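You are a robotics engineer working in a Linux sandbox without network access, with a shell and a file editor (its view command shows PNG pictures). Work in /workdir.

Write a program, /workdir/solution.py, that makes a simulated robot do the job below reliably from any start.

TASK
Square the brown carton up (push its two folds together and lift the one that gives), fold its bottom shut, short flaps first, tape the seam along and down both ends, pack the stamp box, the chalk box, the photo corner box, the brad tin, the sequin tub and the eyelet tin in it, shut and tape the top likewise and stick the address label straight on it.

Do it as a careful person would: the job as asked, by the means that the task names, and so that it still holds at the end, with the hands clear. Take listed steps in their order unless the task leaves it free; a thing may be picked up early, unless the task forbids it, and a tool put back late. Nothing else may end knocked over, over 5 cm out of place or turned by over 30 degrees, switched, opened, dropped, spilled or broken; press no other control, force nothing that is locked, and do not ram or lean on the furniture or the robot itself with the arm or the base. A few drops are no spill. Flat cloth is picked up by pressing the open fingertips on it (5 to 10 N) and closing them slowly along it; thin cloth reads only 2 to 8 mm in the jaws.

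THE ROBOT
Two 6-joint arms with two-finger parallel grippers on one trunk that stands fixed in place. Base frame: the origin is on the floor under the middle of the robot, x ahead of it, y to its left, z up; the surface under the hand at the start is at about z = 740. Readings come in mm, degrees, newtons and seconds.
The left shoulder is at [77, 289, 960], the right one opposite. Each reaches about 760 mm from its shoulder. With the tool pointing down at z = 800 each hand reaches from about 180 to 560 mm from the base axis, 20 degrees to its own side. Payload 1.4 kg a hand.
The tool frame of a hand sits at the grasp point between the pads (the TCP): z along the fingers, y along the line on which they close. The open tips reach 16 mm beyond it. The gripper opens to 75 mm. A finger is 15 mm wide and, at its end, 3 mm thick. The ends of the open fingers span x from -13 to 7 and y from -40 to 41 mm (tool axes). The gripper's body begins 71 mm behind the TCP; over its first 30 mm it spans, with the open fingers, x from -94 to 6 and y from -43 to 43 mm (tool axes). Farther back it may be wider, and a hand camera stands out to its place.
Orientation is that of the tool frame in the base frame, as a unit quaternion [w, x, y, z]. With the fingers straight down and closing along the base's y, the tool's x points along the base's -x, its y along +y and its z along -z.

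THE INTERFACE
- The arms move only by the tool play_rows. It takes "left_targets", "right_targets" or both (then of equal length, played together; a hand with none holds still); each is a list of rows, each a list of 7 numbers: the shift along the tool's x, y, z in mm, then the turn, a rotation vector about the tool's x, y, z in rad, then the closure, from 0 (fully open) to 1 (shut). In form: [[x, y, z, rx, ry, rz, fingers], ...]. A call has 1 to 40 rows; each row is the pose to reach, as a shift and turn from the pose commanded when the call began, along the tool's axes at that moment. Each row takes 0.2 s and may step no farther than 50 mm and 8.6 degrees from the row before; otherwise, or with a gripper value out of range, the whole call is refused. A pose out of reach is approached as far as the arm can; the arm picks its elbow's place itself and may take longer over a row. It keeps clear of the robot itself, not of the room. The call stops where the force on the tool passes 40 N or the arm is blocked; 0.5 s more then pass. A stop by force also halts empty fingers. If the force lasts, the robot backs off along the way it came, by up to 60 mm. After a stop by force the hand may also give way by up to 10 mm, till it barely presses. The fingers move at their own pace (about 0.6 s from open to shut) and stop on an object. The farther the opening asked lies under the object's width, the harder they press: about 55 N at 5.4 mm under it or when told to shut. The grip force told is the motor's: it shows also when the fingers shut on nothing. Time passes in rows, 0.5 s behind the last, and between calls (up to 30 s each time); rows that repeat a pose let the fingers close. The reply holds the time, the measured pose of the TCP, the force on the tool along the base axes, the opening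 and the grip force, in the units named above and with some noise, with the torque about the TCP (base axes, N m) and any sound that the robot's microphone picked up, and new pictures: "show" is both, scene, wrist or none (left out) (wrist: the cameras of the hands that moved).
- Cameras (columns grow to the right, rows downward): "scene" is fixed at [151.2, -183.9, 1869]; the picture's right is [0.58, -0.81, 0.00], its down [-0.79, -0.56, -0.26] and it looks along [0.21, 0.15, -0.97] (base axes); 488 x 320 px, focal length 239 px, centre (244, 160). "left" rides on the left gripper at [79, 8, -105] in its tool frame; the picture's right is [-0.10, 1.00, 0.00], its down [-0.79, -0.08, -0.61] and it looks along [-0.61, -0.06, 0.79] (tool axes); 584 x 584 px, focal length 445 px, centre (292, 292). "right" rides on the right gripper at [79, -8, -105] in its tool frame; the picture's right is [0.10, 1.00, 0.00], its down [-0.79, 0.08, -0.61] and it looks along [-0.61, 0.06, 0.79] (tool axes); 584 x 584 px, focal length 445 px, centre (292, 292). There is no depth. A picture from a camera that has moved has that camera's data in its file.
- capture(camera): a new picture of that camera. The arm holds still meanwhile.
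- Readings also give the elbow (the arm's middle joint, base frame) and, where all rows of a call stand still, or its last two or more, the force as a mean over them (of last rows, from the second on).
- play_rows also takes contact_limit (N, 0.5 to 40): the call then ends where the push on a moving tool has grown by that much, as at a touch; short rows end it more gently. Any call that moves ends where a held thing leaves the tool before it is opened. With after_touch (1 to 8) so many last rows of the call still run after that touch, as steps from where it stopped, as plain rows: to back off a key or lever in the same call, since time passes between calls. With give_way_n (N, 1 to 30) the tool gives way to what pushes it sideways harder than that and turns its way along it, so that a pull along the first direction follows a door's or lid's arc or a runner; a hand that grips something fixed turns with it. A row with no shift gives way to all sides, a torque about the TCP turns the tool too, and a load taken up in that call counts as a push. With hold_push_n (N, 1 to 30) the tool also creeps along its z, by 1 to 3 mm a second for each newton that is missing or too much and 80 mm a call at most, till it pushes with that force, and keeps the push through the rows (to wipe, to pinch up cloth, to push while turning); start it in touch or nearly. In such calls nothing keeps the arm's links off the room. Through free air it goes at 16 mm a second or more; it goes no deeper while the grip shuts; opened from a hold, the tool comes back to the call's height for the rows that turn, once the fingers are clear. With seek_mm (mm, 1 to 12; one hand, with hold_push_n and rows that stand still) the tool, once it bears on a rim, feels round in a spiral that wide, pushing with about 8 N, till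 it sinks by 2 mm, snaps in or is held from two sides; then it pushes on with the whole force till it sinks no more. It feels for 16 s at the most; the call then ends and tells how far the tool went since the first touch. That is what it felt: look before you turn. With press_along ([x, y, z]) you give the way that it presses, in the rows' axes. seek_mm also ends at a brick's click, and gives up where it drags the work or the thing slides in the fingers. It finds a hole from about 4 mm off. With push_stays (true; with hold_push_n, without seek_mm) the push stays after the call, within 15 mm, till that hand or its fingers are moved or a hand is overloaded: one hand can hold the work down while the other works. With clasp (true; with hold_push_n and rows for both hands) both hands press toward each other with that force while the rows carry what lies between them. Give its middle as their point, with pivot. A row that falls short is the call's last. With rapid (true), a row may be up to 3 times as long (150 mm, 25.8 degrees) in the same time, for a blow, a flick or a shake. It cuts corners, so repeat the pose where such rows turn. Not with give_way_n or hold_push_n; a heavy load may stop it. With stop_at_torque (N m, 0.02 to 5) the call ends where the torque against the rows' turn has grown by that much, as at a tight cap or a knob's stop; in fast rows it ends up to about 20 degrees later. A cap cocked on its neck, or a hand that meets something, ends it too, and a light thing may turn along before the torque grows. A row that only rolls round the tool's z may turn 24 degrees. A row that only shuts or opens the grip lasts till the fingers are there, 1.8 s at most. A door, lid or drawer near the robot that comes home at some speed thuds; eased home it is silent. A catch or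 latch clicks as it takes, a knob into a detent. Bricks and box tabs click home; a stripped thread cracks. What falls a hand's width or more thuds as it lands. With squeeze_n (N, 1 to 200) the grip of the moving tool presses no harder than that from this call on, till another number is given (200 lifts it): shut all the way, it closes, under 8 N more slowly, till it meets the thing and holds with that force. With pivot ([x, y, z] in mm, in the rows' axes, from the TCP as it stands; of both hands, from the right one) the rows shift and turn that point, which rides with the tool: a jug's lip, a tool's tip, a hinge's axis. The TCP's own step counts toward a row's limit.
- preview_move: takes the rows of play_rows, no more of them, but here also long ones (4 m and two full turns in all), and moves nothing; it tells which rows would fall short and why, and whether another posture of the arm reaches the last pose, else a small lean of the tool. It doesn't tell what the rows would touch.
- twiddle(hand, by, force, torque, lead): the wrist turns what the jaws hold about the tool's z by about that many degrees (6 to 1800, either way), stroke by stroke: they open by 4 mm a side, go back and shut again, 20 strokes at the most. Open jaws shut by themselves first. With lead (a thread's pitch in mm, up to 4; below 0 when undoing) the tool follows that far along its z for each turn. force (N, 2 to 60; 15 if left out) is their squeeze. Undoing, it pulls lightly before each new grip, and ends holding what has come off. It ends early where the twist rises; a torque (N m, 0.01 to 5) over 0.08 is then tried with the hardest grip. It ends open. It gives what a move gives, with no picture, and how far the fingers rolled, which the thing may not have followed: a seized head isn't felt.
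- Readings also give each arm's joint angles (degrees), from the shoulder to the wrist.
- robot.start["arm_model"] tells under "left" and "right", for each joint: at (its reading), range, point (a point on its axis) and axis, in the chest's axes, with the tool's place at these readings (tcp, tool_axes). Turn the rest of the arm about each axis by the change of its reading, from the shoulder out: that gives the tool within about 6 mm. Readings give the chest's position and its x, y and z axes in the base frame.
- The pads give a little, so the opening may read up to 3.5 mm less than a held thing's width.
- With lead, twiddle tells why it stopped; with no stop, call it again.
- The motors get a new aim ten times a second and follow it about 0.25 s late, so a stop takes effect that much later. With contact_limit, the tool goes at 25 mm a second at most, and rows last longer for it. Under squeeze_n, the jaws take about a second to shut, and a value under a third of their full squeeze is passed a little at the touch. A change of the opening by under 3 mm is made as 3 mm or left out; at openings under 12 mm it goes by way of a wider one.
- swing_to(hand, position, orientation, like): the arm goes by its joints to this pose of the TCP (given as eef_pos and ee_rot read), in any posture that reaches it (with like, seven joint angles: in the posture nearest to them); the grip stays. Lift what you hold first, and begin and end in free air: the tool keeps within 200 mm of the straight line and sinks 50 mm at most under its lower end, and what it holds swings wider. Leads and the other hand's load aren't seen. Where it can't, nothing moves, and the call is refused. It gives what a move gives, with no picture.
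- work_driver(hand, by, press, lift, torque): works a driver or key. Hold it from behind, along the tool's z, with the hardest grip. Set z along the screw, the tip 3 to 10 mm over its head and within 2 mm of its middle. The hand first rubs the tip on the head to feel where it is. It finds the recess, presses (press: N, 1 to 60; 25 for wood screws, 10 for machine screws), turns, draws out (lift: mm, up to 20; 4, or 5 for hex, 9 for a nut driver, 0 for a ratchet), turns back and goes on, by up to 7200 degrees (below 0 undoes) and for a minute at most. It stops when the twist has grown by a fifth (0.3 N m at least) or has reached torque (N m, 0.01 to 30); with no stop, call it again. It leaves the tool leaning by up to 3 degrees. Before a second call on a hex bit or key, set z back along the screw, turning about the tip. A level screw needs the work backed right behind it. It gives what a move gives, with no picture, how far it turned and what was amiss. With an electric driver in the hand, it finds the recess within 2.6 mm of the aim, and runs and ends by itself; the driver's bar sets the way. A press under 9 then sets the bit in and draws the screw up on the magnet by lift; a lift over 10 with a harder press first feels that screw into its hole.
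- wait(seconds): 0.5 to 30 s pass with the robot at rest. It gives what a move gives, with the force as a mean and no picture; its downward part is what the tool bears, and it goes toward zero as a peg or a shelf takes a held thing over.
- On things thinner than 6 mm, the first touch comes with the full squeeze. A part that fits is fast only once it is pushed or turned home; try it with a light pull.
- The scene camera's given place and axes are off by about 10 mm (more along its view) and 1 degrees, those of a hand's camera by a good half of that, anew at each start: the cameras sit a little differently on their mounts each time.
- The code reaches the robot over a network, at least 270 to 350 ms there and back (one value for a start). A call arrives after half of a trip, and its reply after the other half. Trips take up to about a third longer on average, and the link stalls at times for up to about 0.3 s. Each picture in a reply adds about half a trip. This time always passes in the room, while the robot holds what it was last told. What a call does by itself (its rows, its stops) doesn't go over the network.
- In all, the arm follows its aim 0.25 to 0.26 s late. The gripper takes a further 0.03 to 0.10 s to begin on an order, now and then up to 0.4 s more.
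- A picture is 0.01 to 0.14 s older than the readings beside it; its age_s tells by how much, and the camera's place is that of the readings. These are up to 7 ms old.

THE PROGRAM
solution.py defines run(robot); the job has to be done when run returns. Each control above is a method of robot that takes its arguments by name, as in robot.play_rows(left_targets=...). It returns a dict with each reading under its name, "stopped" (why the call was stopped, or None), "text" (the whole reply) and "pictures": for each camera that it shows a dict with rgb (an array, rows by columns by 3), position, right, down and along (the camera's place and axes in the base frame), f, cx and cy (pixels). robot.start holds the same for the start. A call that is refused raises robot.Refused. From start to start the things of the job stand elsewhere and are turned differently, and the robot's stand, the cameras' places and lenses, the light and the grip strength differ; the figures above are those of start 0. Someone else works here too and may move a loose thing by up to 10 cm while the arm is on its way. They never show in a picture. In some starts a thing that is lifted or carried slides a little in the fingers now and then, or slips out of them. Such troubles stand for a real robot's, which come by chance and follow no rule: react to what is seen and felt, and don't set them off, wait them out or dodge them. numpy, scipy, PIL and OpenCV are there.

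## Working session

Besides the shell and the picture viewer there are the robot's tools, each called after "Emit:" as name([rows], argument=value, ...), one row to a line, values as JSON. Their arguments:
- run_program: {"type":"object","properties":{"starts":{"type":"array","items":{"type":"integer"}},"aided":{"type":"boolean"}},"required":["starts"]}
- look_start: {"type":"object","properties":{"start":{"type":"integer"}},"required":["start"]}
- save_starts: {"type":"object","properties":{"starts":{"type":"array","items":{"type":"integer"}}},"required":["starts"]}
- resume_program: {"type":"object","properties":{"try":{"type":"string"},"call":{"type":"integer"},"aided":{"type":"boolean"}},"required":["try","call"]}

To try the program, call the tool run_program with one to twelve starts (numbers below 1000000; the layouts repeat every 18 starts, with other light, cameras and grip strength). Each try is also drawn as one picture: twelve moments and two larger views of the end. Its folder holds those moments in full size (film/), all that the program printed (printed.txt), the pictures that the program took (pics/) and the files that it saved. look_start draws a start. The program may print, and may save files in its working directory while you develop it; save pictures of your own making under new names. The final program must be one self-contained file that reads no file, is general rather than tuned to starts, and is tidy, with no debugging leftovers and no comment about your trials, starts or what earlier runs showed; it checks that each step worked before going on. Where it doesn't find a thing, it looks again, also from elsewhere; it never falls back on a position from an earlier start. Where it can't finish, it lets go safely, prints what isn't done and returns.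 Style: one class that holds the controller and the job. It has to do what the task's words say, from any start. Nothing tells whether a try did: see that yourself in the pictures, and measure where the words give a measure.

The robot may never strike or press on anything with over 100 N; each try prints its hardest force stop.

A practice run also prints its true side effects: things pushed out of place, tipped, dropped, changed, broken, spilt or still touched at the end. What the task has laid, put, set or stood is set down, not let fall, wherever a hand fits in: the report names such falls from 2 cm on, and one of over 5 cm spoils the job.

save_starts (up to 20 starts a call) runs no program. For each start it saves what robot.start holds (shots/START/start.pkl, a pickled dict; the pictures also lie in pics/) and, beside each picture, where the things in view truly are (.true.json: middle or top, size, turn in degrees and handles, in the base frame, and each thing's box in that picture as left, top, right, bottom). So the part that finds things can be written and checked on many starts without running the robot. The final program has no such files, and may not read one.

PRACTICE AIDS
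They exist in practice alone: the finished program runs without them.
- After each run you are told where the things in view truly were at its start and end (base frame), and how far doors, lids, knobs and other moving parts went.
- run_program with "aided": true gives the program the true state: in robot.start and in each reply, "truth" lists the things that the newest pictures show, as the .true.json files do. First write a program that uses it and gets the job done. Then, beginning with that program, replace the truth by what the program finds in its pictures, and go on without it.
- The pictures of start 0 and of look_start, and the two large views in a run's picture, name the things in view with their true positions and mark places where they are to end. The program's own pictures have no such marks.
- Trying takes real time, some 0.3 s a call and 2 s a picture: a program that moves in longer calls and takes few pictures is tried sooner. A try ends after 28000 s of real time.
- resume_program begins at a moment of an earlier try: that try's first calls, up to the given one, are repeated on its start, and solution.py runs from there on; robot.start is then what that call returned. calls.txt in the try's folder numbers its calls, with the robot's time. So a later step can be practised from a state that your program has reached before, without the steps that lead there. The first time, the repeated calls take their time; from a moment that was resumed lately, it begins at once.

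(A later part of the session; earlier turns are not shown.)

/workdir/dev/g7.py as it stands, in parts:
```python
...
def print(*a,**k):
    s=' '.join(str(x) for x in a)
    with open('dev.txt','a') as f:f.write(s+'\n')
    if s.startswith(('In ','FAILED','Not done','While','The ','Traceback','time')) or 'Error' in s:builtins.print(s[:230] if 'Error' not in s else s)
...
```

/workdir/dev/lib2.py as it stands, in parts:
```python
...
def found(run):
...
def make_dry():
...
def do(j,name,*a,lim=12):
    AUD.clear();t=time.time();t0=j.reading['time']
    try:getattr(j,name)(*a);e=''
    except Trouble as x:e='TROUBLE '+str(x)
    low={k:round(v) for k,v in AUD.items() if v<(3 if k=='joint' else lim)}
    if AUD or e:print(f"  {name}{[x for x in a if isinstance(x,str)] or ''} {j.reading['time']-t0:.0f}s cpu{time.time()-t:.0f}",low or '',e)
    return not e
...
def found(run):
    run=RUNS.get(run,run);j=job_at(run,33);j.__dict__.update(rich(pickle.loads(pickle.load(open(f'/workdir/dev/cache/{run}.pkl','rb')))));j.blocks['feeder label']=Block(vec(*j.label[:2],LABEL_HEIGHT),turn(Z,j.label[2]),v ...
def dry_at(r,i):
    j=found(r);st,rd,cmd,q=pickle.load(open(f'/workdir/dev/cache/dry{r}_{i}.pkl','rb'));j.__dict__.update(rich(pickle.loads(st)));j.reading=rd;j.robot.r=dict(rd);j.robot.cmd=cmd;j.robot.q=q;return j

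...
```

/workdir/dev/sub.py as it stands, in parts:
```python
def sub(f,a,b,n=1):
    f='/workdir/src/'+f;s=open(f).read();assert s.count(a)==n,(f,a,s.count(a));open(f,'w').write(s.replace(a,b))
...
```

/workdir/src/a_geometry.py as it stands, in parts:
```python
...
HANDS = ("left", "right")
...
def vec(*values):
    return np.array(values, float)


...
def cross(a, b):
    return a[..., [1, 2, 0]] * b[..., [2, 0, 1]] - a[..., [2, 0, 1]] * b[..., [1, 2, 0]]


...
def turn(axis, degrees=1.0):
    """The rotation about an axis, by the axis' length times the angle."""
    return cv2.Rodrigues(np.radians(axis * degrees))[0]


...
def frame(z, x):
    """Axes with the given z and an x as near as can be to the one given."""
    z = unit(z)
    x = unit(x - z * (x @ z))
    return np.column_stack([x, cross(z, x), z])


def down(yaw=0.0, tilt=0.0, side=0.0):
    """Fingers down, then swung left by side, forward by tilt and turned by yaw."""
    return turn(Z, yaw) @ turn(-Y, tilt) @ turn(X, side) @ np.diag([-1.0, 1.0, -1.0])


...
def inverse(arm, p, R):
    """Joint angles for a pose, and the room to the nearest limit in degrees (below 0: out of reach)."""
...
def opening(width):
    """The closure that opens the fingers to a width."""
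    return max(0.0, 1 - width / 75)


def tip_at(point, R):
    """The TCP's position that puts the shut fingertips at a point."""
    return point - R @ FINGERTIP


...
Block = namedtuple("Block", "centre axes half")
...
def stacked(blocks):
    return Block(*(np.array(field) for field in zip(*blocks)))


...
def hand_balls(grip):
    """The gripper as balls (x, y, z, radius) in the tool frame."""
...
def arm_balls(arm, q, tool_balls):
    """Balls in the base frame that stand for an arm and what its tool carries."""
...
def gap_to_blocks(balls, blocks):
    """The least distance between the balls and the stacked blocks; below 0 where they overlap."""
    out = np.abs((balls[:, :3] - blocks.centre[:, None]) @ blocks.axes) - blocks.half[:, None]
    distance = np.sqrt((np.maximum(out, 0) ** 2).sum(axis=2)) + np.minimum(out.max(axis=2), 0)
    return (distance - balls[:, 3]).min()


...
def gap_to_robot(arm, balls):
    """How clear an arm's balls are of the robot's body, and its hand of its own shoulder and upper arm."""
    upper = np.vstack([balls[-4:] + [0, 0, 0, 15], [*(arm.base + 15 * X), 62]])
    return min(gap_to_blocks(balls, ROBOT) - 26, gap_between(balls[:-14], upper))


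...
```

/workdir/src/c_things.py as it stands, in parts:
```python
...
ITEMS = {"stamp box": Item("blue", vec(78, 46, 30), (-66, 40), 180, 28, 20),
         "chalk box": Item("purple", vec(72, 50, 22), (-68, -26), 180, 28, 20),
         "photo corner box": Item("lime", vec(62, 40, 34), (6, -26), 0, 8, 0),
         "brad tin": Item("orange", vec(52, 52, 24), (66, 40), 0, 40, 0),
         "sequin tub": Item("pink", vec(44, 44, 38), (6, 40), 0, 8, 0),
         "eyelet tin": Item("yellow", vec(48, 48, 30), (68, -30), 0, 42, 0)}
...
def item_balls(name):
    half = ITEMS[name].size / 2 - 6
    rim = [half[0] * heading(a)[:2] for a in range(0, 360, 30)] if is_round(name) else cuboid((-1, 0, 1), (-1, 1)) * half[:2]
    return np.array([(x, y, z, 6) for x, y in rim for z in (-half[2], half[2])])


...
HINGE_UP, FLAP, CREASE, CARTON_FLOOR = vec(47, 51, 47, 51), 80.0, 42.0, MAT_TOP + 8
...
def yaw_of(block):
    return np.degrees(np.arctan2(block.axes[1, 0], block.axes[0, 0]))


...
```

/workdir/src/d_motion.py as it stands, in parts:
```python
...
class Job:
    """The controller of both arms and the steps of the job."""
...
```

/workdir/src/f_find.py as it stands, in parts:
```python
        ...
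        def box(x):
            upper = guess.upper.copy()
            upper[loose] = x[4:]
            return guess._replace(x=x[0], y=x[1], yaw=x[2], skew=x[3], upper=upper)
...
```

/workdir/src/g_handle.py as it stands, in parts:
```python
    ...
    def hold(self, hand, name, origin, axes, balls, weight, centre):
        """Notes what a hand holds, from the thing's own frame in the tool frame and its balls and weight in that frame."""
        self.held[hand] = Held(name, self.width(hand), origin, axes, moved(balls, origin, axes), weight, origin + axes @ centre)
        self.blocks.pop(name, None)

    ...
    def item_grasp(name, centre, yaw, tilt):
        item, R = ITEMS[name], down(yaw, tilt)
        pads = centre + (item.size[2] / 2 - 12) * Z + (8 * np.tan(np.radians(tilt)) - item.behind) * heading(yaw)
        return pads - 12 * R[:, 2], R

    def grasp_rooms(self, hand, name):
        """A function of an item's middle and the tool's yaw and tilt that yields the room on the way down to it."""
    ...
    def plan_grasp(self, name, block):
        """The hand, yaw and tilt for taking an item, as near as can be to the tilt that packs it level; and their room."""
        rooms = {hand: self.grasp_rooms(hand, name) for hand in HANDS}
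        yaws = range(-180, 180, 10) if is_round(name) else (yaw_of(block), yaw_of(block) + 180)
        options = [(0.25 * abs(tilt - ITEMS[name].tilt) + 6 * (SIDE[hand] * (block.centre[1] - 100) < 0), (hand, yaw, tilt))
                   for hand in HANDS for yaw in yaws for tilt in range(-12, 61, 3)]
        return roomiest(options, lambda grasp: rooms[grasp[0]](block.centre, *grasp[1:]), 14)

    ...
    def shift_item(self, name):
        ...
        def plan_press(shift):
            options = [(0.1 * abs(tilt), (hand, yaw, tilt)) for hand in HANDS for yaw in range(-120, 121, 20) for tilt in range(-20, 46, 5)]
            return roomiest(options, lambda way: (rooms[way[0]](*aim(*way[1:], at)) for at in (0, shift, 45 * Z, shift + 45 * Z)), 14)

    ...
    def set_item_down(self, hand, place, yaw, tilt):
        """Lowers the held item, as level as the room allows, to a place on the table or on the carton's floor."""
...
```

```bash
cd /workdir; cat src/j_tape.py
```

```text
    # ---------------------------------------------------------------- the tape

    def roller_aim(self, box, along, up, pitch, push=0.0, press=0.0):
        """The left hand's aim, by where the gun's roller is along a carton's seam and over its top."""
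        seam, R = heading(box.yaw), turn(Z, box.yaw) @ turn(-Y, pitch) @ turn(X, -90) @ self.held["left"].axes.T
        return Aim(top_of(box) + along * seam + up * Z - R @ self.contact["left"], R, 1.0, push * seam - press * Z)

    @staticmethod
    def holding_aim(box, along, yaw, tilt, angle, push=0.0, off=0.0):
        """The right hand's aim, by the fold of the long flap under its outer finger; once that is shut, its fingers straddle the seam."""
        aim = flap_aim(box, 3, angle, down(box.yaw + yaw, tilt), 66, off + 2, push)
        return aim._replace(p=aim.p + turn(Z, box.yaw) @ vec(along, 16, 0), grip=0.4)

    @staticmethod
    def bracing_aim(box, out, push=0.0):
        """The right hand's aim for bracing the near end."""
        seam, R = heading(box.yaw), down(box.yaw + 45, 55)
        return Aim(tip_at(top_of(box) - (114 + out) * seam - 40 * Z, R), R, 1.0, push * seam)

    def pushing(self, hand, aim, blocks):
        """For an aim: the arm's room, its balls as it stands and as it is commanded, and the share of the push that it can give."""
        arm = self.arm[hand]
        q, reach = inverse(arm, aim.p, aim.R)
        lag = lag_limit(q) * np.sign(torques(arm, q, self.contact[hand], aim.push))
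        command = self.lead(hand, q, lag, aim.push)
        balls = arm_balls(arm, q, np.vstack([hand_balls(aim.grip), self.held[hand].balls]))
        led = arm_balls(RATED[hand], command, hand_balls(aim.grip))
        room = min(2 * reach, 2 * joint_room(command), gap_to_robot(arm, balls), gap_to_robot(RATED[hand], led), gap_to_blocks(balls, blocks))
        return room, balls, led, self.give(hand, q, lag, aim.push)[0]

    @staticmethod
    def room_beside(own, other):
        """The room of one pushing arm beside another."""
        return min(own[0], gap_between(own[1], other[1]) - 10, gap_between(own[2], other[2]) - 20)

    def plan_taping(self, starts, leeway):
        """The carton's place, within a leeway of some starts; where and how the right hand holds it; and the gun's first pitch."""
        blocks, homes = self.obstacles(("box",)), [gun_block(*self.gun_home)] if leeway and self.box.lower[1] > 45 else []
        armed = copy(self)
        armed.held, armed.contact, armed.blocks = dict(self.held), dict(self.contact), {}
        armed.hold_gun(vec(-25, 0, -9), down(180).T)

        def score(x):
            box, pitch = self.box._replace(x=x[0], y=x[1], yaw=x[2]), x[6]
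            holder, bracer = (self.pushing("right", aim, blocks) for aim in (self.holding_aim(box, *x[3:6], 90, 17), self.bracing_aim(box, 24)))
            rooms = [25, holder[0], bracer[0], 50 * holder[3] - 22, self.table_room("box", plan_of(box), homes, 45)]
            near = (-145, -46, pitch), (-124, -46, pitch, 6.5), (-114, 16, pitch, 2.5), (-80, 12, pitch, 0, 7)
            far = (120, 10, -147, 0, 5), (126, -15, -147, -6), (126, -46, -147, -6), (150, -46, -122)
            for right, steps in ((holder, near), (bracer, far)):
                rooms += [self.room_beside(armed.pushing("left", armed.roller_aim(box, *step), blocks), right) for step in steps]
            awkward = np.maximum([abs(x[4]) - 55, x[3] - 80, 15 - x[3], x[5] - 62, -88 - pitch, pitch + 70], 0).sum()
            return min(rooms) - awkward - 0.03 * (x[3] + np.linalg.norm(x[:3] - self.work_place(22)))
        spread = (leeway, 1.5 * leeway, 0.4 * leeway, 20, 12, 8, 6)
        best, room = best_climb(score, [(*start, 45, 45, 50, -80) for start in starts], spread, self.random, 18, 25)
        if room < -10:
            raise Trouble("there is no room for taping")
        return best

    def choose_taping_place(self):
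        self.taping_place = self.plan_taping([self.work_place(yaw) + shift for yaw, shift in ((20, 0), (32, 40 * X), (36, 50 * Y))], 22)[:3]

    def hold_flaps(self, *hold):
        """Presses both long flaps shut, the left one ahead, and leaves the right hand on them, which also holds the carton still."""
        holder, blocks = partial(self.holding_aim, self.box, *hold), self.obstacles(("box",))

        def presser(lean, angle, push=0.0, off=0.0):
            aim = flap_aim(self.box, 1, angle, down(self.box.yaw + lean[0], lean[1], -35), 58, off, push)
            return aim._replace(p=aim.p + lean[2] * heading(self.box.yaw))
        steps = [((47, 0, 25), (47, 0, 25)), ((49,), (49,)), ((72, 3), (60, 3)), ((92, 5), (76, 5)), ((92, 5), (90, 9)), ((90,), (90, 17)), ((80, 0, 60), (90, 17))]
        theirs = [self.pushing("right", holder(*step), blocks) for _, step in steps]
        options = [(0.2 * (abs(yaw) + abs(tilt - 25)), (yaw, tilt, along)) for yaw in range(-45, 46, 15) for tilt in range(-5, 56, 10) for along in (-90, -50, 90)]
        lean = roomiest(options, lambda lean: (self.room_beside(self.pushing("left", presser(lean, *step), blocks), right)
                                               for (step, _), right in zip(steps, theirs)))[0]
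        stages = [(presser(lean, *left), holder(*right)) for left, right in steps]
        self.begin(stages[0])
        self.both(stages[1], speed=50, rest=2, exact=True)
        self.both(*stages[2:5], speed=40, rest=3)
        self.both(*stages[5:], speed=60, rest=3)
        self.inspect(self.box._replace(upper=SHUT))
        _, across, up = (self.touch_point("right") - top_of(self.box)) @ turn(Z, self.box.yaw)
        if abs(across) > 13 or up > 9:
            raise Trouble("the flaps are not held down")

    def roller(self):
        """Where the gun's roller is: along and across the seam, and over the carton's top."""
        return (self.touch_point("left") - top_of(self.box)) @ turn(Z, self.box.yaw)

    def roll(self, free, along, up, *how, helper=None):
        """Rolls the gun a step on; what the roller misses in the free directions is made up in the next step."""
        aim = self.roller_aim(self.box, along, up, *how)
        ways = {"left": [aim._replace(p=aim.p + turn(Z, self.box.yaw) @ (free * self.steering))]}
        self.move({**ways, "right": [helper]} if helper else ways, speed=35, rest=2)
        self.steering = np.clip(free * (self.steering + 0.8 * (vec(along, 0, up) - self.roller())), -25, 25)

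    def follow_near_end(self, push):
        """Notes how far the roller has pushed the carton along."""
        x, y, _ = self.box[:3] + (self.roller()[0] + 126 - 0.7 * push) * heading(self.box.yaw)
        self.set_box(self.box._replace(x=x, y=y))

    def start_tape(self, pitch):
        """Presses the roller on the near wall till the tape is heard to take; it does only on the seam, and the gun may droop in the fingers."""
        gun = self.held["left"]
        for droop in (4, 13, -5, 21):
            self.contact["left"], self.steering = gun.origin + gun.axes @ (ROLLER - droop * Z), np.zeros(3)
            self.go("left", self.roller_aim(self.box, -137, -44, pitch), speed=40, rest=3, exact=True)
            self.roll(Y + Z, -131, -44, pitch)
            for up, push in ((-44, 3), (-44, 5), (-43, 6.5), (-39, 6.5)):
                self.roll(Y + Z, -124, up, pitch, push)
                if self.heard("rip"):
                    self.follow_near_end(push)
                    return push
            self.follow_near_end(push)
            self.go("left", self.roller_aim(self.box, -128, -44, pitch), self.roller_aim(self.box, -143, -44, pitch), speed=40)
        raise Trouble("the tape does not stick")

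    def tape_near_end(self, pitch):
        """Sticks the tape's end on the near wall and rolls it up and over the edge; then the right hand lets the flaps go."""
        self.travel("left", *self.roller_aim(self.box, -145, -44, pitch)[:3])
        push = max(5.5, self.start_tape(pitch))
        for up in (-32, -18, -6):
            self.roll(Y, -123, up, pitch, push)
        if self.roller()[2] < -6:
            self.follow_near_end(push)
        for along, up in ((-121, 4), (-121, 10), (-121, 16), (-118, 19), (-114, 20), (-110, 20)):
            self.roll(Y, along, up, pitch, 2.5)
            if self.roller()[0] > -113 and self.roller()[2] > 4:
                break
        self.roll(Y, -105, 12, pitch, 1, 5, helper=Aim(push=-12 * Z))
        if self.roller()[0] < -114:
            raise Trouble("the roller does not get over the edge")
        self.roll(X + Y, -80, 12, pitch, 0, 7, helper=Aim(push=-8 * Z))
        self.go("right", Aim(push=-5 * Z), *[Aim(self.aim["right"].p + up * Z, push=NO_PUSH) for up in (6, 106)], speed=60, rest=3)
        self.rest("right")

    def tape_top(self):
        """Rolls along the seam, leaning the gun ever farther so that its blade clears the far edge, till the roller drops over it."""
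        silent = 0
        for along in range(-60, 81, 20):
            self.roll(X + Y, along, 12, np.interp(along, (-60, 80), (-92, -142)), 0, 7)
            silent = 0 if self.heard("rip") else silent + 1
            if silent > 1 or self.roller()[2] < -6:
                raise Trouble("the tape does not run out along the seam")
        self.travel("right", *self.bracing_aim(self.box, 22)[:3])
        for along in (94, 104, 110, 116, 121, 126, 131, 136):
            self.roll(X + Y, along, 10, -147, 0, 4.5)
            if self.roller()[2] < 2:
                return

    def tape_far_end(self):
        """Rolls down the far wall against the right hand's brace, and tips the blade into the tape."""
        brace = partial(self.bracing_aim, self.box)
        self.steering = np.zeros(3)
        self.roll(Y, 126, -10, -147, -3, helper=brace(0, 3))
        self.roll(Y + Z, 124, -12, -147, -6.5, helper=brace(0, 6.5))
        for up in (-23, -34, -44):
            self.roll(Y + Z, 124, up, -147, -6.5)
        self.roll(Y + Z, 124, -45, -147, -3.5, helper=brace(0, 3.5))
        for pitch in range(-142, -100, 5):
            self.roll(Y + Z, 124, -45, pitch, -3.5)
            if self.heard("snap"):
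                break
        self.both(*[(self.roller_aim(self.box, 124 + out, -45, pitch), brace(out)) for out in (0, 25)], speed=60)

    def is_taped(self):
        """Whether the seam, and the walls for 36 mm under its ends, are seen to be covered with tape."""
        way = np.r_[-150:-122:4, -104:105:4, 126:151:4]
        down_wall, R = np.maximum(np.abs(way) - 114, 0), turn(Z, self.box.yaw)
        points = top_of(self.box) + np.outer(np.clip(way, -114, 114), R[:, 0]) - np.outer(down_wall, Z)
        normals = np.where(down_wall[:, None] > 0, np.outer(np.sign(way), R[:, 0]), Z)
        sights = [("right", points[0], 300, self.box.yaw + 20, 50), ("left", points[-1], 280, self.box.yaw - 125, 40)]
        views, contrast = [self.look(*sight) for sight in sights], np.full(len(way), -np.inf)
        for view in views:
            a, b, c, d = (self.redness_at(view, points + across * R[:, 1], normals) for across in (-42, -8, 8, 42))
            contrast = np.fmax(contrast, np.minimum(b, c) - np.fmin(a, d))
        return np.sum(np.isfinite(contrast) & (contrast < 4.5)) <= 2 and np.mean(contrast >= 4.5) > 0.7

    def tape_seam(self):
        """Tapes the seam in one pass. After a failed pass the gun is taken anew and the carton is put back in its place."""
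        if "gun" not in self.blocks:
            self.park_gun()
            self.inspect(self.box._replace(upper=HALF_SHUT), self.box._replace(upper=SHUT))
        if self.box.upper[1] > 89 and self.is_taped():
            return
        self.set_box(facing(self.box, self.taping_place[2]))
        if np.any(np.abs(self.box[:3] - self.taping_place) > (25, 25, 8)):
            self.turn_over(Y, np.zeros(3), self.taping_place, 0)
        self.set_box(self.box._replace(upper=HALF_SHUT))
        self.doubts = [self.box._replace(upper=SHUT)]
        *hold, pitch = self.plan_taping([self.box[:3]], 0)[3:]
        self.hold_flaps(*hold)
        self.doubts = [self.box._replace(upper=HALF_SHUT)]
        self.take_gun(True)
        self.tape_near_end(pitch)
        self.tape_top()
        self.tape_far_end()
        self.rest("right")
        self.lay_gun(self.parking_place())
        self.inspect()
        if not self.is_taped():
            raise Trouble("the tape has a gap")
```

```bash
cd /workdir; cat src/k_pack.py; sed -n '/^def hand_balls/,/^def find_way/p' src/a_geometry.py; sed -n '/^ITEMS/,/^}/p' src/c_things.py; grep -n "def turn_for_packing" -A22 src/h_carton.py
```

```text
    # -------------------------------------------------------------- the packing

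    def turn_upright(self):
        """Tips the carton twice, from bottom up to bottom down."""
        self.set_box(facing(self.box, 0))
        while self.box.lower[1] < 45:
            self.turn_over(Y, vec(0, 0, -9.5), self.work_place(0))
            if self.box.tipped[2, 2] < -0.5:
                self.set_box(self.box._replace(tipped=STANDING, upper=OPEN, lower=SHUT))

    def turn_for_packing(self):
        self.drag(self.work_place(-60))

    def look_inside(self):
        """Notes the items that are seen in the open carton and whose place is not known."""
        for hand in HANDS:
            self.rest(OTHER[hand])
            view = self.look(hand, middle_of(self.box), 320, -SIDE[hand] * 45, 80)
            for name, item in ITEMS.items():
                points, areas = self.footprint([view], [item.colour], CARTON_FLOOR + item.size[2], ("box", *ITEMS))
                inside = within(plan_of(self.box), points)
                if name not in self.blocks and areas[inside].sum() > 500:
                    centre = vec(*np.median(points[inside], axis=0), CARTON_FLOOR + item.size[2] / 2)
                    self.blocks[name] = Block(centre, turn(Z, self.box.yaw), item.size / 2)

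    def pack(self, name):
        item = ITEMS[name]
        if name not in self.blocks and not self.carrier(name):
            self.look_inside()
        if name in self.blocks and within(plan_of(self.box), self.blocks[name].centre[:2]):
            return
        for _ in range(3):
            if not self.carrier(name) and abs(self.reach_for(name)[2] - item.tilt) > 12:
                self.set_aside(name)
        hand, tilt = self.take_item(name)
        slot = vec(self.box.x, self.box.y, CARTON_FLOOR) + turn(Z, self.box.yaw) @ vec(*item.slot, 0)
        self.set_item_down(hand, slot, self.box.yaw + item.facing, tilt)

    def check_packing(self):
        """Packs once more what is not seen in the carton but somewhere else."""
        for name in filter(self.carrier, ITEMS):
            self.pack(name)
        for name in ITEMS:
            self.blocks.pop(name, None)
        self.look_inside()
        for name in [name for name in ITEMS if name not in self.blocks]:
            if self.look_for(name):
                self.pack(name)
        for name in ITEMS:
            self.blocks.pop(name, None)
def hand_balls(grip):
    """The gripper as balls (x, y, z, radius) in the tool frame."""
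    finger = [(1, 0, 11, 5), (-5, 1, -3, 8), (-4, 2, -22, 10), (-24, 2, -22, 10), (-6, 6, -42, 12),
              (-30, 6, -42, 12), (-52, 7, -48, 11)] + [(x, 16, -62, 9) for x in (-87, -66, -45, -24, -2)]
    balls = [(x, side * (37.5 * (1 - grip) + out), z, r) for side in (-1, 1) for x, out, z, r in finger]
    balls += [(x, y, -78, 15) for x in (-8, -44, -80) for y in (-28, 0, 28)] + [(-80, 0, -103, 15)]
    balls += [(-44, 0, z, 30) for z in (-105, -135, -166)] + [(x, 0, -123, 8) for x in (5, 25, 45, 65)]
    return np.array(balls + [(86, 8, -118, 15), (86, -8, -118, 15)], float)


def arm_balls(arm, q, tool_balls):
    """Balls in the base frame that stand for an arm and what its tool carries."""
    p, R, points, axes = forward(arm, q)
    _, shoulder, elbow, bend, wrist, _ = points
    fore = bend - elbow
    knee = elbow + FOREARM[1] * (FOREARM[1] * fore + FOREARM[0] * cross(fore, axes[2])) / (fore @ fore)
    centres = np.vstack([wrist + 40 * axes[4], wrist + 75 * axes[4], (wrist + bend) / 2,
                         knee + np.outer(np.arange(7) / 6, bend - knee),
                         shoulder + np.outer((0.4, 0.6, 0.8, 1.0), elbow - shoulder)])
    return np.vstack([moved(tool_balls, p, R), np.column_stack([centres, [31, 31, 35] + [48] * 4 + [35] * 7])])


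def gap_to_blocks(balls, blocks):
    """The least distance between the balls and the stacked blocks; below 0 where they overlap."""
    out = np.abs((balls[:, :3] - blocks.centre[:, None]) @ blocks.axes) - blocks.half[:, None]
    distance = np.sqrt((np.maximum(out, 0) ** 2).sum(axis=2)) + np.minimum(out.max(axis=2), 0)
    return (distance - balls[:, 3]).min()


def gap_between(a, b):
    return (cdist(a[:, :3], b[:, :3]) - a[:, 3:] - b[:, 3]).min()


def gap_to_robot(arm, balls):
    """How clear an arm's balls are of the robot's body, and its hand of its own shoulder and upper arm."""
    upper = np.vstack([balls[-4:] + [0, 0, 0, 15], [*(arm.base + 15 * X), 62]])
    return min(gap_to_blocks(balls, ROBOT) - 26, gap_between(balls[:-14], upper))


def find_way(start, goal, gap, random, margin):
ITEMS = {"stamp box": Item("blue", vec(78, 46, 30), (-66, 40), 180, 28, 20),
         "chalk box": Item("purple", vec(72, 50, 22), (-68, -26), 180, 28, 20),
         "photo corner box": Item("lime", vec(62, 40, 34), (6, -26), 0, 8, 0),
         "brad tin": Item("orange", vec(52, 52, 24), (66, 40), 0, 40, 0),
         "sequin tub": Item("pink", vec(44, 44, 38), (6, 40), 0, 8, 0),
         "eyelet tin": Item("yellow", vec(48, 48, 30), (68, -30), 0, 42, 0)}


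def is_round(name):
    return ITEMS[name].size[0] == ITEMS[name].size[1]


def item_balls(name):
    half = ITEMS[name].size / 2 - 6
    rim = [half[0] * heading(a)[:2] for a in range(0, 360, 30)] if is_round(name) else cuboid((-1, 0, 1), (-1, 1)) * half[:2]
    return np.array([(x, y, z, 6) for x, y in rim for z in (-half[2], half[2])])


# The tape gun's own frame has its origin in the handle's middle; it lies on its side, with x toward the roller.
GUN_HEIGHT = TABLE + 29
ROLL, ROLLER, GUN_MIDDLE = vec(130, 27, 0), vec(235, -32.5, 0), vec(93.5, 18, 0)
GUN_PARTS = [cuboid((-59, 69), (-10, 10), (-15, 15)), drum(*ROLL[:2], 37, 24, 26)]
GUN_BALLS = np.array([(x, 0, 0, 20) for x in (-45, -15, 15, 45)]
                     + [(*(ROLL + 30 * heading(a))[:2], z, 27) for a in range(0, 360, 45) for z in (-8, 8)]
                     + [(x, y, z, r) for x, y, r in ((235, -32.5, 14), (222, -15, 11), (205, -12, 18)) for z in (-17, 0, 17)])
GUN_WEIGHT = (4.5, vec(90, 12, 0))

LABEL_HALF, FEEDER_HALF = vec(57, 38), vec(59, 60, 37.5)
LABEL_HEIGHT, FEEDER_BEHIND_LABEL = TABLE + 75, 26.0
LABEL_BALLS = np.array([(x, y, z, 12) for x, z in ((20, 0), (45, -10), (65, -25), (80, -45)) for y in (-28, 0, 28)])
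LEAFLET_LEAN, LEAFLET_HALF = 25.0, vec(30, 210, 146)

# The carton: where its middle is, which way its seam runs, how it is tipped (a rotation), the angle between
# its walls, and by how much the flaps at its upper and at its lower end are folded in.
Carton = namedtuple("Carton", "x y yaw tipped skew upper lower")
STANDING, ON_SIDE, ON_END = np.eye(3), turn(X, 90), turn(Y, 90)
OPEN, HALF_SHUT, SHUT, FLAT_SKEW, FLAT_SIZE = np.zeros(4), vec(87, 53, 87, 53), np.full(4, 90.0), 2.0, vec(262, 380)
HINGE_UP, FLAP, CREASE, CARTON_FLOOR = vec(47, 51, 47, 51), 80.0, 42.0, MAT_TOP + 8


def panels(box):
    """A carton's walls and flaps as blocks. Its sides count from the seam's far end to the left; even ones are short."""
    lean = 80 * heading(box.skew)
    folds = np.array([110 * X - lean, 110 * X + lean, -110 * X + lean, -110 * X - lean])
    spans = np.roll(folds, -1, axis=0) - folds
    blocks = {}
    for side, half in enumerate((80, 110, 80, 110)):
        along = spans[side] / (2 * half)
        out = vec(along[1], -along[0], 0)
        middle = folds[side] + half * along + 2 * out
        blocks[f"wall {side}"] = Block(middle, np.array([out, along, Z]).T, vec(2, half, HINGE_UP[side]))
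        for name, up, angle in (("upper", Z, box.upper[side]), ("lower", -Z, box.lower[side])):
            c, s = cos(angle), sin(angle)
            axes = np.array([c * out + s * up, along, c * up - s * out]).T
            blocks[f"{name} {side}"] = Block(middle + HINGE_UP[side] * up + FLAP / 2 * axes[:, 2], axes, vec(2, half - 4, FLAP / 2))
    R = turn(Z, box.yaw) @ box.tipped
    depth = max(np.abs(R[2] @ b.axes) @ b.half - R[2] @ b.centre for b in blocks.values())
    middle = vec(box.x, box.y, MAT_TOP + depth)
    return {"box " + name: Block(middle + R @ b.centre, R @ b.axes, b.half) for name, b in blocks.items()}


def carton_parts(box):
    """The carton's outline as convex parts."""
    points = {name: corners(block) for name, block in panels(box).items()}
    body = [name for name in points if "wall" in name or getattr(box, name.split()[1])[int(name[-1])] > 89]
    return [np.vstack([points.pop(name) for name in body])] + list(points.values())


def middle_of(box):
    blocks = panels(box)
    return (blocks["box wall 0"].centre + blocks["box wall 2"].centre) / 2


def folded(box, sides, angle):
    return box._replace(upper=np.where(np.isin(range(4), sides), angle, box.upper))


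def facing(box, yaw):
    """The same standing carton, told with that end of its seam as the far one which points more nearly a given way."""
    near = yaw + wrap(box.yaw - yaw, 180)
    places = 2 * (cos(near - box.yaw) < 0)
    return box._replace(yaw=near, upper=np.roll(box.upper, places), lower=np.roll(box.lower, places))


def top_of(box):
    return middle_of(box) + 53 * Z


def plan_of(box):
    """The rectangle that a standing carton covers."""
    return Block(top_of(box), turn(Z, box.yaw), vec(114, 84, 0))


def within(block, points):
    """Whether points (x, y) lie over or under a block that lies flat."""
    return np.all(np.abs((points - block.centre[:2]) @ block.axes[:2, :2]) < block.half[:2], axis=-1)


def yaw_of(block):
    return np.degrees(np.arctan2(block.axes[1, 0], block.axes[0, 0]))


def leaflet_block(x, y, yaw):
    axes = turn(Z, yaw) @ turn(Y, LEAFLET_LEAN)
    return Block(vec(x, y, TABLE) + axes @ (LEAFLET_HALF * [1, 0, 1]), axes, LEAFLET_HALF)


def gun_block(x, y, yaw):
    return Block(vec(x, y, GUN_HEIGHT) + turn(Z, yaw) @ GUN_MIDDLE, turn(Z, yaw), vec(154, 63, 29))


def gun_place(block):
    return vec(*(block.centre - block.axes @ GUN_MIDDLE)[:2], yaw_of(block))


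def footprint_balls(block):
    """Points along the rim of a block that lies flat, at the height of the table."""
    rim = [(a, b, 0) for a, b in cuboid(np.linspace(-1, 1, 9), np.linspace(-1, 1, 9)) if max(abs(a), abs(b)) == 1]
    return np.array([(x, y, TABLE + 10, 0) for x, y, _ in block.centre + (rim * block.half) @ block.axes.T])
```

```bash
cd /workdir/dev; export OMP_NUM_THREADS=1; grep -n "^ROBOT" -B2 -A4 ../src/a_geometry.py; grep -n "def work_place" -A6 ../src/h_carton.py; cat > c2.py <<'E'
exec(open('lib2.py').read())
r=int(sys.argv[1]);j=dry_at(r,15);make_dry();Job.search=lambda j,n:None;Job.has_dropped=lambda j,h:False
print('mat',j.mat,'box',j.box[:3]);
for n,b in j.blocks.items():
    if not n.startswith('box'):print(n,b.centre.round(),round(yaw_of(b)))
print(j.plan_grasp('stamp box',j.blocks['stamp box']))
_sd=Job.set_item_down
def sd(j,hand,place,yaw,tilt):
    print('down',hand,place.round(),yaw,tilt)
    _bc=best_climb
    def bc(*a):
        x=_bc(*a);print(' best',x[0].round(),x[1]);return x
    globals()['best_climb']=bc
    _room=Job.room;log=[]
    def room(j,hand,*a):
        f=_room(j,hand,*a)
        def g(p,R,*_):
            v=f(p,R);log.append((hand,p,R,v));return v
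        return g
    Job.room=room
    try:_sd(j,hand,place,yaw,tilt)
    except Trouble:
        for h,p,R,v in log[-10:]:
            q,re=inverse(j.arm[h],p,R);B=arm_balls(j.arm[h],q,np.vstack([hand_balls(opening(54)),j.held[h].balls]))
            print(p.round(),round(v),'reach',round(re),'rob',round(gap_to_robot(j.arm[h],B)),{n:round(gap_to_blocks(B,stacked([b]))) for n,b in j.blocks.items() if gap_to_blocks(B,stacked([b]))<8})
        raise
    finally:globals()['best_climb']=_bc;Job.room=_room
Job.set_item_down=sd
do(j,'pack','stamp box');print(j.blocks.get('stamp box'))
E
python3 c2.py 0; python3 c2.py 2
```

```text
200-# A solid that the arms keep clear of: its middle, its axes and half of its size along them.
201-Block = namedtuple("Block", "centre axes half")
202:ROBOT_BLOCKS = [Block(vec(0, 0, 860), np.eye(3), vec(155, 420, 32)), Block(vec(0, 0, 1300), np.eye(3), vec(45, 45, 500))]
203-CUBE = np.array(list(product((-1.0, 1.0), repeat=3)))
204-NO_BALLS = np.zeros((0, 4))
205-
206-
--
213-
214-
215:ROBOT = stacked(ROBOT_BLOCKS)
216-
217-
218-def moved(balls, p, R):
219-    return np.column_stack([p + balls[:, :3] @ R.T, balls[:, 3]])
12:    def work_place(self, yaw):
13-        return vec(max(392, self.mat[0] - EDGE_BEFORE_MAT + 100), 12, yaw)
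14-
15-    def slide_flat(self):
16-        """Slides the flat carton, under a fingertip of either hand, to where both reach its folds."""
17-        goal = self.squaring_place()
18-        for _ in range(4):
mat [373.4  40.3   0. ] box (np.float64(392.0), np.float64(12.0), np.float64(-60.0))
table [500.   0. 640.] 0
wall [ 500. -640. 1000.] 0
leaflet [696.  46. 860.] 8
feeder [ 503. -367.  778.] 29
brad tin [ 315. -394.  752.] 0
sequin tub [ 612. -235.  759.] 0
eyelet tin [591. 503. 755.] 0
feeder label [ 482. -379.  815.] 30
stamp box [600. 350. 755.] 0
chalk box [ 360. -310.  751.] 0
photo corner box [ 260. -310.  757.] -90
gun [322. 524. 769.] 90
(('left', np.float64(-0.034345294364817244), 27), 14)
down left [394.  89. 749.] 120.0 26.995606925796306
 best [-45.  27.  -0.  12.   1.   1.] -16.688833232755705
[372.  41. 990.] 25 reach 8 rob 101 {}
[389.  70. 790.] -7 reach 0 rob 77 {'box wall 1': -3, 'box upper 1': -7, 'box wall 2': 2, 'box upper 2': -6, 'box wall 3': -1, 'box upper 3': -7}
[389.  70. 815.] -7 reach 1 rob 80 {'box wall 1': -3, 'box upper 1': -7, 'box wall 2': 2, 'box upper 2': -6, 'box upper 3': -7}
[391.  70. 840.] -6 reach 2 rob 78 {'box wall 1': -4, 'box upper 1': -6, 'box wall 2': 1, 'box upper 2': 2, 'box upper 3': 3}
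[382.  59. 865.] 7 reach 5 rob 88 {'box upper 1': 7, 'box upper 2': 8, 'box upper 3': 7}
[373.  39. 890.] 25 reach 9 rob 91 {}
[373.  39. 915.] 25 reach 9 rob 91 {}
[372.  39. 940.] 25 reach 9 rob 95 {}
[373.  41. 965.] 25 reach 8 rob 98 {}
[372.  41. 990.] 25 reach 8 rob 101 {}
  pack['stamp box'] 17s cpu1 {'stamp box': -17} TROUBLE there is no room for the stamp box
None
mat [323.  -10.3   0.2] box (np.float64(392.0), np.float64(12.0), np.float64(-60.0))
table [500.   0. 640.] 0
wall [ 500. -690. 1000.] 0
leaflet [681.   8. 860.] 4
feeder [ 435. -459.  778.] 21
stamp box [ 202. -379.  755.] 144
brad tin [ 212. -497.  752.] 0
sequin tub [ 469. -331.  759.] 0
eyelet tin [495. 423. 755.] 0
feeder label [ 411. -467.  815.] 21
chalk box [ 660. -330.  751.] 0
photo corner box [ 340. -330.  757.] 60
gun [296. 534. 769.] 100
(('left', np.float64(323.7989022110577), 60), np.float64(-28.087135022799373))
  pack['stamp box'] 0s cpu1  TROUBLE the stamp box is out of reach
Block(centre=array([ 201.9, -378.8,  755. ]), axes=array([[-0.8, -0.6,  0. ],
       [ 0.6, -0.8,  0. ],
       [ 0. ,  0. ,  1. ]]), half=array([39., 23., 15.]))
```

```bash
cd /workdir/dev; export OMP_NUM_THREADS=1; sed -n '/^def down/,/^def hand_balls/p' ../src/a_geometry.py | grep -v '^$' | head -120; cat > c3.py <<'E'
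exec(open('lib2.py').read())
j=dry_at(0,15)
for h in HANDS:
  for yaw in (60,75,90,105,120,135):
    R=down(yaw,27);q,r=inverse(j.arm[h],vec(389,70,790),R);print(h,yaw,np.degrees(q).round(),round(r))
E
python3 c3.py
```

```text
def down(yaw=0.0, tilt=0.0, side=0.0):
    """Fingers down, then swung left by side, forward by tilt and turned by yaw."""
    return turn(Z, yaw) @ turn(-Y, tilt) @ turn(X, side) @ np.diag([-1.0, 1.0, -1.0])
def climb(score, start, spread, random, rounds=12, size=30):
    """The best parameters that a shrinking cloud of random tries finds, and their score."""
    best = middle = np.array(start, float)
    top, spread = score(best), np.array(spread, float)
    for _ in range(rounds):
        tries = middle + spread * random.standard_normal((size, len(best)))
        scores = np.array([score(t) for t in tries])
        elite = tries[np.argsort(-scores)[:size // 5]]
        if scores.max() > top:
            best, top = elite[0], scores.max()
        spread = 0.5 * spread + 0.425 * np.sqrt(((elite - middle) ** 2).mean(axis=0))
        middle = (elite.sum(axis=0) + best) / (len(elite) + 1)
    return best, top
def best_climb(score, starts, *how):
    return max((climb(score, start, *how) for start in starts), key=lambda found: found[1])
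def roomiest(options, rooms, enough=30.0):
    """Of (cost, option) pairs, the option whose least room, up to enough, outweighs its cost most; and that room."""
    best, top, best_room = None, -np.inf, -np.inf
    for cost, option in sorted(options, key=lambda pair: pair[0]):
        least, worth = enough, enough - cost
        for room in rooms(option) if worth > top else ():
            least = min(least, room)
            worth = min(least, 6 * least - 20) - cost
            if worth <= top:
                break
        if worth > top:
            best, top, best_room = option, worth, least
    return best, best_room
def settle(misses, start, leeway, scales):
    """Parameters that shrink the misses, with ever less regard for far ones, each within its leeway of the start."""
    x = start = np.array(start, float)
    stiffness = 1 / np.array(leeway, float) ** 2
    for scale in scales:
        miss = misses(x)
        slopes = np.array([(misses(x + 0.01 * step) - miss) / 0.01 for step in np.eye(len(x))])
        weighted = slopes / (1 + (miss / scale) ** 2) ** 2
        x = x - np.linalg.solve(weighted @ slopes.T + np.diag(stiffness), weighted @ miss + stiffness * (x - start))
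    return x
# ------------------------------------------------------------------------ the arms
# An arm stands on a base with axes of its own, and its joints truly stand off their readings by zero.
# The joints are the base's yaw, three pitches, and the wrist's yaw and roll.
Arm = namedtuple("Arm", "base axes zero")
RATED = {hand: Arm(vec(60, 300 * SIDE[hand], 960), np.eye(3), np.zeros(6)) for hand in HANDS}
SHOULDER_OUT, UPPER_ARM, FOREARM, WRIST_LINK = 20.0, 264.0, vec(245, 60), 74.0
TCP_FROM_WRIST = vec(44, 0, 166.3)
JOINT_RANGE = np.radians([[-148, 148], [-88, 118], [-88, 85], [-88, 88], [-88, 88], [-118, 118]])
TOOL_AT_ZERO = np.column_stack([-Z, Y, X])
FINGERTIP, LOWER_TIP = vec(0, 0, 16), vec(0, -30, 16)
def spin(axis, rad):
    c, s = np.cos(rad), np.sin(rad)
    i, j = (axis + 1) % 3, (axis + 2) % 3
    R = np.eye(3)
    R[i, i] = R[j, j] = c
    R[j, i], R[i, j] = s, -s
    return R
def forward(arm, q):
    """The TCP's position, the tool's axes, and each joint's point and axis."""
    q = q + arm.zero
    R1 = arm.axes @ spin(2, q[0])
    R2, R3, R4 = (R1 @ spin(1, pitch) for pitch in np.cumsum(q[1:4]))
    R5 = R4 @ spin(2, q[4])
    R = R5 @ spin(0, q[5]) @ TOOL_AT_ZERO
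    shoulder = arm.base + R1[:, 0] * SHOULDER_OUT
    elbow = shoulder + R2[:, 2] * UPPER_ARM
    bend = elbow + R3[:, ::2] @ FOREARM
    wrist = bend + R4[:, 0] * WRIST_LINK
    points = np.array([arm.base, shoulder, elbow, bend, wrist, wrist])
    axes = np.array([R1[:, 2], R1[:, 1], R1[:, 1], R1[:, 1], R4[:, 2], R5[:, 0]])
    return wrist + R @ TCP_FROM_WRIST, R, points, axes
def joint_room(q):
    return np.degrees(min((q - JOINT_RANGE[:, 0]).min(), (JOINT_RANGE[:, 1] - q).min()))
def inverse(arm, p, R):
    """Joint angles for a pose, and the room to the nearest limit in degrees (below 0: out of reach)."""
    w = (p - R @ TCP_FROM_WRIST - arm.base) @ arm.axes
    bearing = np.arctan2(w[1], w[0])
    local = spin(2, -bearing) @ arm.axes.T @ R @ TOOL_AT_ZERO.T
    yaw = np.arcsin(min(1.0, max(-1.0, local[1, 0])))
    pitch = (np.arctan2(-local[2, 0], local[0, 0]) + np.pi / 2) % (2 * np.pi) - np.pi / 2
    roll = np.arctan2(-local[1, 2], local[1, 1])
    out = np.hypot(w[0], w[1]) - SHOULDER_OUT - WRIST_LINK * np.cos(pitch)
    up = w[2] + WRIST_LINK * np.sin(pitch)
    fore, span = np.hypot(*FOREARM), np.hypot(out, up)
    bend = np.arccos(min(1.0, max(-1.0, (span ** 2 - UPPER_ARM ** 2 - fore ** 2) / (2 * UPPER_ARM * fore))))
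    shoulder = np.arctan2(out, up) - np.arctan2(fore * np.sin(bend), UPPER_ARM + fore * np.cos(bend))
    elbow = bend - np.arctan2(*FOREARM)
    q = vec(bearing, shoulder, elbow, pitch - shoulder - elbow, yaw, roll) - arm.zero
    return q, min(joint_room(q), (UPPER_ARM + fore - 4 - span) / 2)
def torques(arm, q, point, force):
    """What a force at a point of the tool does to the joints, in N mm."""
    p, R, points, axes = forward(arm, q)
    return (cross(p + R @ point - points, force) * axes).sum(axis=1)
def opening(width):
    """The closure that opens the fingers to a width."""
    return max(0.0, 1 - width / 75)
def tip_at(point, R):
    """The TCP's position that puts the shut fingertips at a point."""
    return point - R @ FINGERTIP
# ---------------------------------------------------------------------- free space
# A solid that the arms keep clear of: its middle, its axes and half of its size along them.
Block = namedtuple("Block", "centre axes half")
ROBOT_BLOCKS = [Block(vec(0, 0, 860), np.eye(3), vec(155, 420, 32)), Block(vec(0, 0, 1300), np.eye(3), vec(45, 45, 500))]
CUBE = np.array(list(product((-1.0, 1.0), repeat=3)))
NO_BALLS = np.zeros((0, 4))
def corners(block):
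    return block.centre + (CUBE * block.half) @ block.axes.T
def stacked(blocks):
    return Block(*(np.array(field) for field in zip(*blocks)))
ROBOT = stacked(ROBOT_BLOCKS)
def moved(balls, p, R):
    return np.column_stack([p + balls[:, :3] @ R.T, balls[:, 3]])
@lru_cache(maxsize=None)
def hand_balls(grip):
left 60 [ -38.   44.   -0.   55.   25. -102.] 16
left 75 [ -38.   47.   -7.   65.   23. -118.] 0
left 90 [ -37.   51.  -13.   73.   20. -133.] -15
left 105 [ -36.   54.  -18.   80.   15. -147.] -29
left 120 [ -35.   56.  -22.   85.   10. -160.] -42
left 135 [ -34.   58.  -25.   88.    4. -172.] -54
right 60 [ 46.  47.  -4.  24.   8. -12.] 47
right 75 [ 45.  48.  -7.  28.  15. -27.] 44
right 90 [ 44.  50. -11.  35.  21. -42.] 38
right 105 [ 43.  53. -18.  44.  25. -58.] 31
right 120 [ 43.  57. -27.  55.  28. -75.] 22
right 135 [ 43.  63. -38.  69.  29. -92.] 12
```

```bash
cd /workdir/dev; export OMP_NUM_THREADS=1; cat > c4.py <<'E'
exec(open('lib2.py').read())
for k in range(17):
    j=found(k)
    print(k,' '.join(f"{n[:2]}({b.centre[0]:.0f},{b.centre[1]:.0f})" for n,b in j.blocks.items() if n in ITEMS))
E
python3 c4.py; ls /workdir/runs/123_start1; ls /workdir/runs/123_start1/*.py /workdir/*.py; git -C /workdir log 2>/dev/null | head
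```

```text
0 st(251,-226) ch(396,-221) ph(528,-193) br(315,-394) se(612,-235) ey(591,503)
1 st(217,-314) ch(356,-281) ph(495,-303) br(345,-385) se(359,-472) ey(540,437)
2 st(202,-379) ch(491,-150) ph(264,-285) br(212,-497) se(469,-331) ey(495,423)
3 st(387,-346) ch(582,-211) ph(288,-281) br(240,-439) se(328,-455) ey(634,382)
4 st(366,-372) ch(536,-198) ph(647,14) br(494,-380) se(462,-173) ey(568,548)
5 st(374,-325) ch(335,-432) ph(588,2) br(458,-379) se(598,-254) ey(670,259)
6 st(369,-230) ch(330,-415) ph(530,-207) br(526,-469) se(436,-360) ey(667,333)
7 st(367,-194) ch(532,-211) ph(679,-207) br(347,-331) se(489,-299) ey(710,353)
8 st(331,-221) ch(404,-310) ph(496,-489) br(404,-416) se(532,-311) ey(692,492)
9 st(274,-290) ch(351,-326) ph(438,-253) br(439,-333) se(422,-429) ey(540,437)
10 st(291,-210) ch(453,-221) ph(446,-448) br(598,-246) se(317,-399) ey(584,460)
11 st(252,-267) ch(397,-474) ph(281,-367) br(263,-500) se(381,-296) ey(540,409)
12 st(349,-275) ch(346,-365) ph(443,-244) br(475,-356) se(549,-240) ey(673,567)
13 st(331,-158) ch(489,-170) ph(361,-385) br(372,-291) se(597,-204) ey(622,487)
14 st(441,-290) ch(472,-188) ph(578,-194) br(370,-447) se(524,-338) ey(692,460)
15 st(413,-397) ch(635,-282) ph(493,-283) br(481,-532) se(560,-464) ey(630,436)
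16 st(301,-273) ch(407,-262) ph(628,-280) br(381,-421) se(597,-182) ey(599,393)
calls.txt
dev.txt
film
film.png
log.pkl
pics
printed.txt
solution.py
states2.pkl
/workdir/runs/123_start1/solution.py
/workdir/solution.py
/workdir/truth_tab.py
```

```bash
cd /workdir/dev; export OMP_NUM_THREADS=1; cat > c5.py <<'E'
exec(open('lib2.py').read())
for r,name in((2,'stamp box'),(1,'stamp box'),(2,'brad tin'),(0,'stamp box')):
    j=found(r);b=j.blocks[name];print(r,name,b.centre.round())
    for h in HANDS:
        room=j.room(h,opening(14),(name,),True);res=[]
        for yaw in range(-180,180,20):
            for tilt in range(-45,46,15):
                for side in(-30,-15,0,15,30):
                    R=down(yaw,tilt,side);p=tip_at(b.centre+b.half[2]*Z,R);res.append((round(min(room(p,R),room(p+45*Z,R))),yaw,tilt,side))
        res.sort(reverse=True);print(' ',h,res[:4],[x for x in res if x[3]==0][:4],[x for x in res if x[3]==0 and x[2]>-20 and abs(x[1])<=120][:2])
E
python3 c5.py
```

```text
2 stamp box [ 202. -379.  755.]
  left [(-16, -60, 45, -30), (-17, 40, -15, -30), (-18, -100, 45, 15), (-19, -60, 45, -15)] [(-31, -80, 45, 0), (-43, -60, 45, 0), (-47, -100, 45, 0), (-69, 140, -30, 0)] [(-31, -80, 45, 0), (-43, -60, 45, 0)]
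  right [(17, -20, -30, -15), (17, -20, -30, -30), (15, 40, -15, 30), (15, 40, -30, 15)] [(14, 20, -45, 0), (13, 0, -30, 0), (11, 40, -30, 0), (11, 20, -30, 0)] [(-7, 60, -15, 0), (-7, -60, -15, 0)]
1 stamp box [ 217. -314.  755.]
  left [(13, -80, 45, -30), (7, -80, 45, -15), (1, -120, 45, 0), (0, 40, -30, -15)] [(1, -120, 45, 0), (-5, -100, 45, 0), (-14, 160, -45, 0), (-17, -80, 45, 0)] [(1, -120, 45, 0), (-5, -100, 45, 0)]
  right [(28, 60, -30, 15), (26, 100, 15, 30), (26, 100, 0, 30), (26, 100, -15, 30)] [(23, 20, -30, 0), (23, 0, -30, 0), (22, 60, -30, 0), (22, 40, -30, 0)] [(2, 60, -15, 0), (2, -60, -15, 0)]
2 brad tin [ 212. -497.  752.]
  left [(-109, 140, -45, 30), (-114, 60, -45, -30), (-127, 160, -45, 30), (-130, 140, -45, 15)] [(-140, 120, -45, 0), (-144, 80, -45, 0), (-191, 140, -45, 0), (-196, 60, -45, 0)] [(-206, -80, 45, 0), (-219, -60, 45, 0)]
  right [(23, 20, 0, 0), (23, 20, -15, 0), (23, -140, 30, 0), (21, 80, -15, 15)] [(23, 20, 0, 0), (23, 20, -15, 0), (23, -140, 30, 0), (20, 40, -15, 0)] [(23, 20, 0, 0), (23, 20, -15, 0)]
0 stamp box [ 251. -226.  755.]
  left [(28, -100, 45, 0), (28, -120, 45, 0), (27, -80, 30, -15), (26, -80, 45, -15)] [(28, -100, 45, 0), (28, -120, 45, 0), (24, -100, 30, 0), (21, -80, 30, 0)] [(28, -100, 45, 0), (28, -120, 45, 0)]
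  right [(30, 80, -15, 0), (30, 60, -15, 0), (30, 40, -30, 0), (30, -40, -30, 0)] [(30, 80, -15, 0), (30, 60, -15, 0), (30, 40, -30, 0), (30, -40, -30, 0)] [(30, 80, -15, 0), (30, 60, -15, 0)]
```

```bash
cd /workdir/dev; export OMP_NUM_THREADS=1; cat sub.py; python3 - <<'E'
from sub import *
sub('g_handle.py',"for yaw in range(-120, 121, 20) for tilt in range(-20, 46, 5)]","for yaw in range(-120, 121, 20) for tilt in range(-40, 46, 5)]",1)
sub('g_handle.py','''        """The hand, yaw and tilt for taking an item, as near as can be to the tilt that packs it level; and their room."""
        rooms = {hand: self.grasp_rooms(hand, name) for hand in HANDS}
''','''        """The hand, yaw and tilt for taking an item, as near as can be to the tilt that packs it level; and their room."""
        rooms = {hand: self.grasp_rooms(hand, name) for hand in ITEMS[name].hands}
''',1)
sub('g_handle.py',"for hand in HANDS for yaw in yaws for tilt in range(-12, 61, 3)]","for hand in rooms for yaw in yaws for tilt in range(-12, 61, 3)]",1)
E
grep -n "^Item = " -B4 -A2 ../src/c_things.py
```

```text
def sub(f,a,b,n=1):
    f='/workdir/src/'+f;s=open(f).read();assert s.count(a)==n,(f,a,s.count(a));open(f,'w').write(s.replace(a,b))
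def between(f,a,b,new):
    f='/workdir/src/'+f;s=open(f).read();i=s.index(a);k=s.index(b,i) if b else len(s);open(f,'w').write(s[:i]+new+s[k:])
24-EDGE_BEFORE_MAT, EDGE_BEYOND_MAT, WALL_BESIDE_MAT = 190.0, 560.0, 580.0
25-
26-# An item's slot lies along and across the carton's seam. The hand that brings it there faces that way along the seam,
27-# with that tilt, and holds it so far behind its middle.
28:Item = namedtuple("Item", "colour size slot facing tilt behind")
29-ITEMS = {"stamp box": Item("blue", vec(78, 46, 30), (-66, 40), 180, 28, 20),
30-         "chalk box": Item("purple", vec(72, 50, 22), (-68, -26), 180, 28, 20),
```

```bash
cd /workdir/dev; export OMP_NUM_THREADS=1; python3 - <<'E'
from sub import *
sub('c_things.py','''The hand that brings it there faces that way along the seam,
# with that tilt, and holds it so far behind its middle.
Item = namedtuple("Item", "colour size slot facing tilt behind")''','''The hand that brings it there faces that way along the seam,
# with that tilt, and holds it so far behind its middle; only some hands' wrists turn that far.
Item = namedtuple("Item", "colour size slot facing tilt behind hands", defaults=(HANDS,))''')
sub('c_things.py','180, 28, 20)','180, 28, 20, ("right",))',2)
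E
cat > c6.py <<'E'
exec(open('lib2.py').read())
make_dry();Job.has_dropped=lambda j,h:False
for r in (0,int(sys.argv[1])):
  for name in list(ITEMS)[2:]:
    for hand in HANDS:
        j=dry_at(r,15);it=ITEMS[name]
        for n in ITEMS:
            if n==name:break
            i=ITEMS[n];j.blocks[n]=Block(vec(j.box.x,j.box.y,CARTON_FLOOR+i.size[2]/2)+turn(Z,j.box.yaw)@vec(*i.slot,0),turn(Z,j.box.yaw),i.size/2)
        c=vec(400,0,800);p,R=j.item_grasp(name,c,0,it.tilt);j.hold(hand,name,(c-p)@R*[1,0,1],R.T@frame(Z,cross(R[:,1],Z)),item_balls(name),.6,np.zeros(3))
        _bc=best_climb;out=[]
        def bc(*a):x=_bc(*a);out.append(x);return x
        best_climb=bc
        slot=vec(j.box.x,j.box.y,CARTON_FLOOR)+turn(Z,j.box.yaw)@vec(*it.slot,0)
        try:j.set_item_down(hand,slot,j.box.yaw+it.facing,it.tilt);e=''
        except Trouble as x:e=x
        best_climb=_bc;print(r,round(j.box.x),name,hand,out[0][0].round(),round(out[0][1],1),e)
E
python3 c6.py 7
```

```text
0 392 photo corner box left [-0.  4. -2.  7.  0. -1.] 4.9 
0 392 photo corner box right [ 0.  5. -2.  7.  0. -1.] 5.0 
0 392 brad tin left [-0. 45. 16.  7. -2. -1.] 4.2 
0 392 brad tin right [-3. 45. 24.  7. -1. -0.] 4.0 
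0 392 sequin tub left [-1.  4. 13.  3.  0.  0.] 5.7 
0 392 sequin tub right [-1.  4. 13.  3.  0.  0.] 5.7 
0 392 eyelet tin left [ 0. 43. -8.  7.  0. -0.] 5.2 
0 392 eyelet tin right [ 1. 50. -4.  2.  1.  1.] 0.6 
7 392 photo corner box left [ 0.  5. -1.  7.  0. -1.] 5.0 
7 392 photo corner box right [ 0.  4. -2.  7.  0. -1.] 5.0 
7 392 brad tin left [-1. 44. 17.  7. -2. -1.] 4.2 
7 392 brad tin right [-4. 46. 25.  7. -1. -0.] 4.0 
7 392 sequin tub left [-1.  4. 12.  3. -0. -0.] 5.7 
7 392 sequin tub right [-0.  4. 12.  3.  0. -0.] 5.7 
7 392 eyelet tin left [ 0. 43. -8.  7.  0. -0.] 5.2 
7 392 eyelet tin right [ 2. 50. -4.  3.  2.  1.] 1.0 
```

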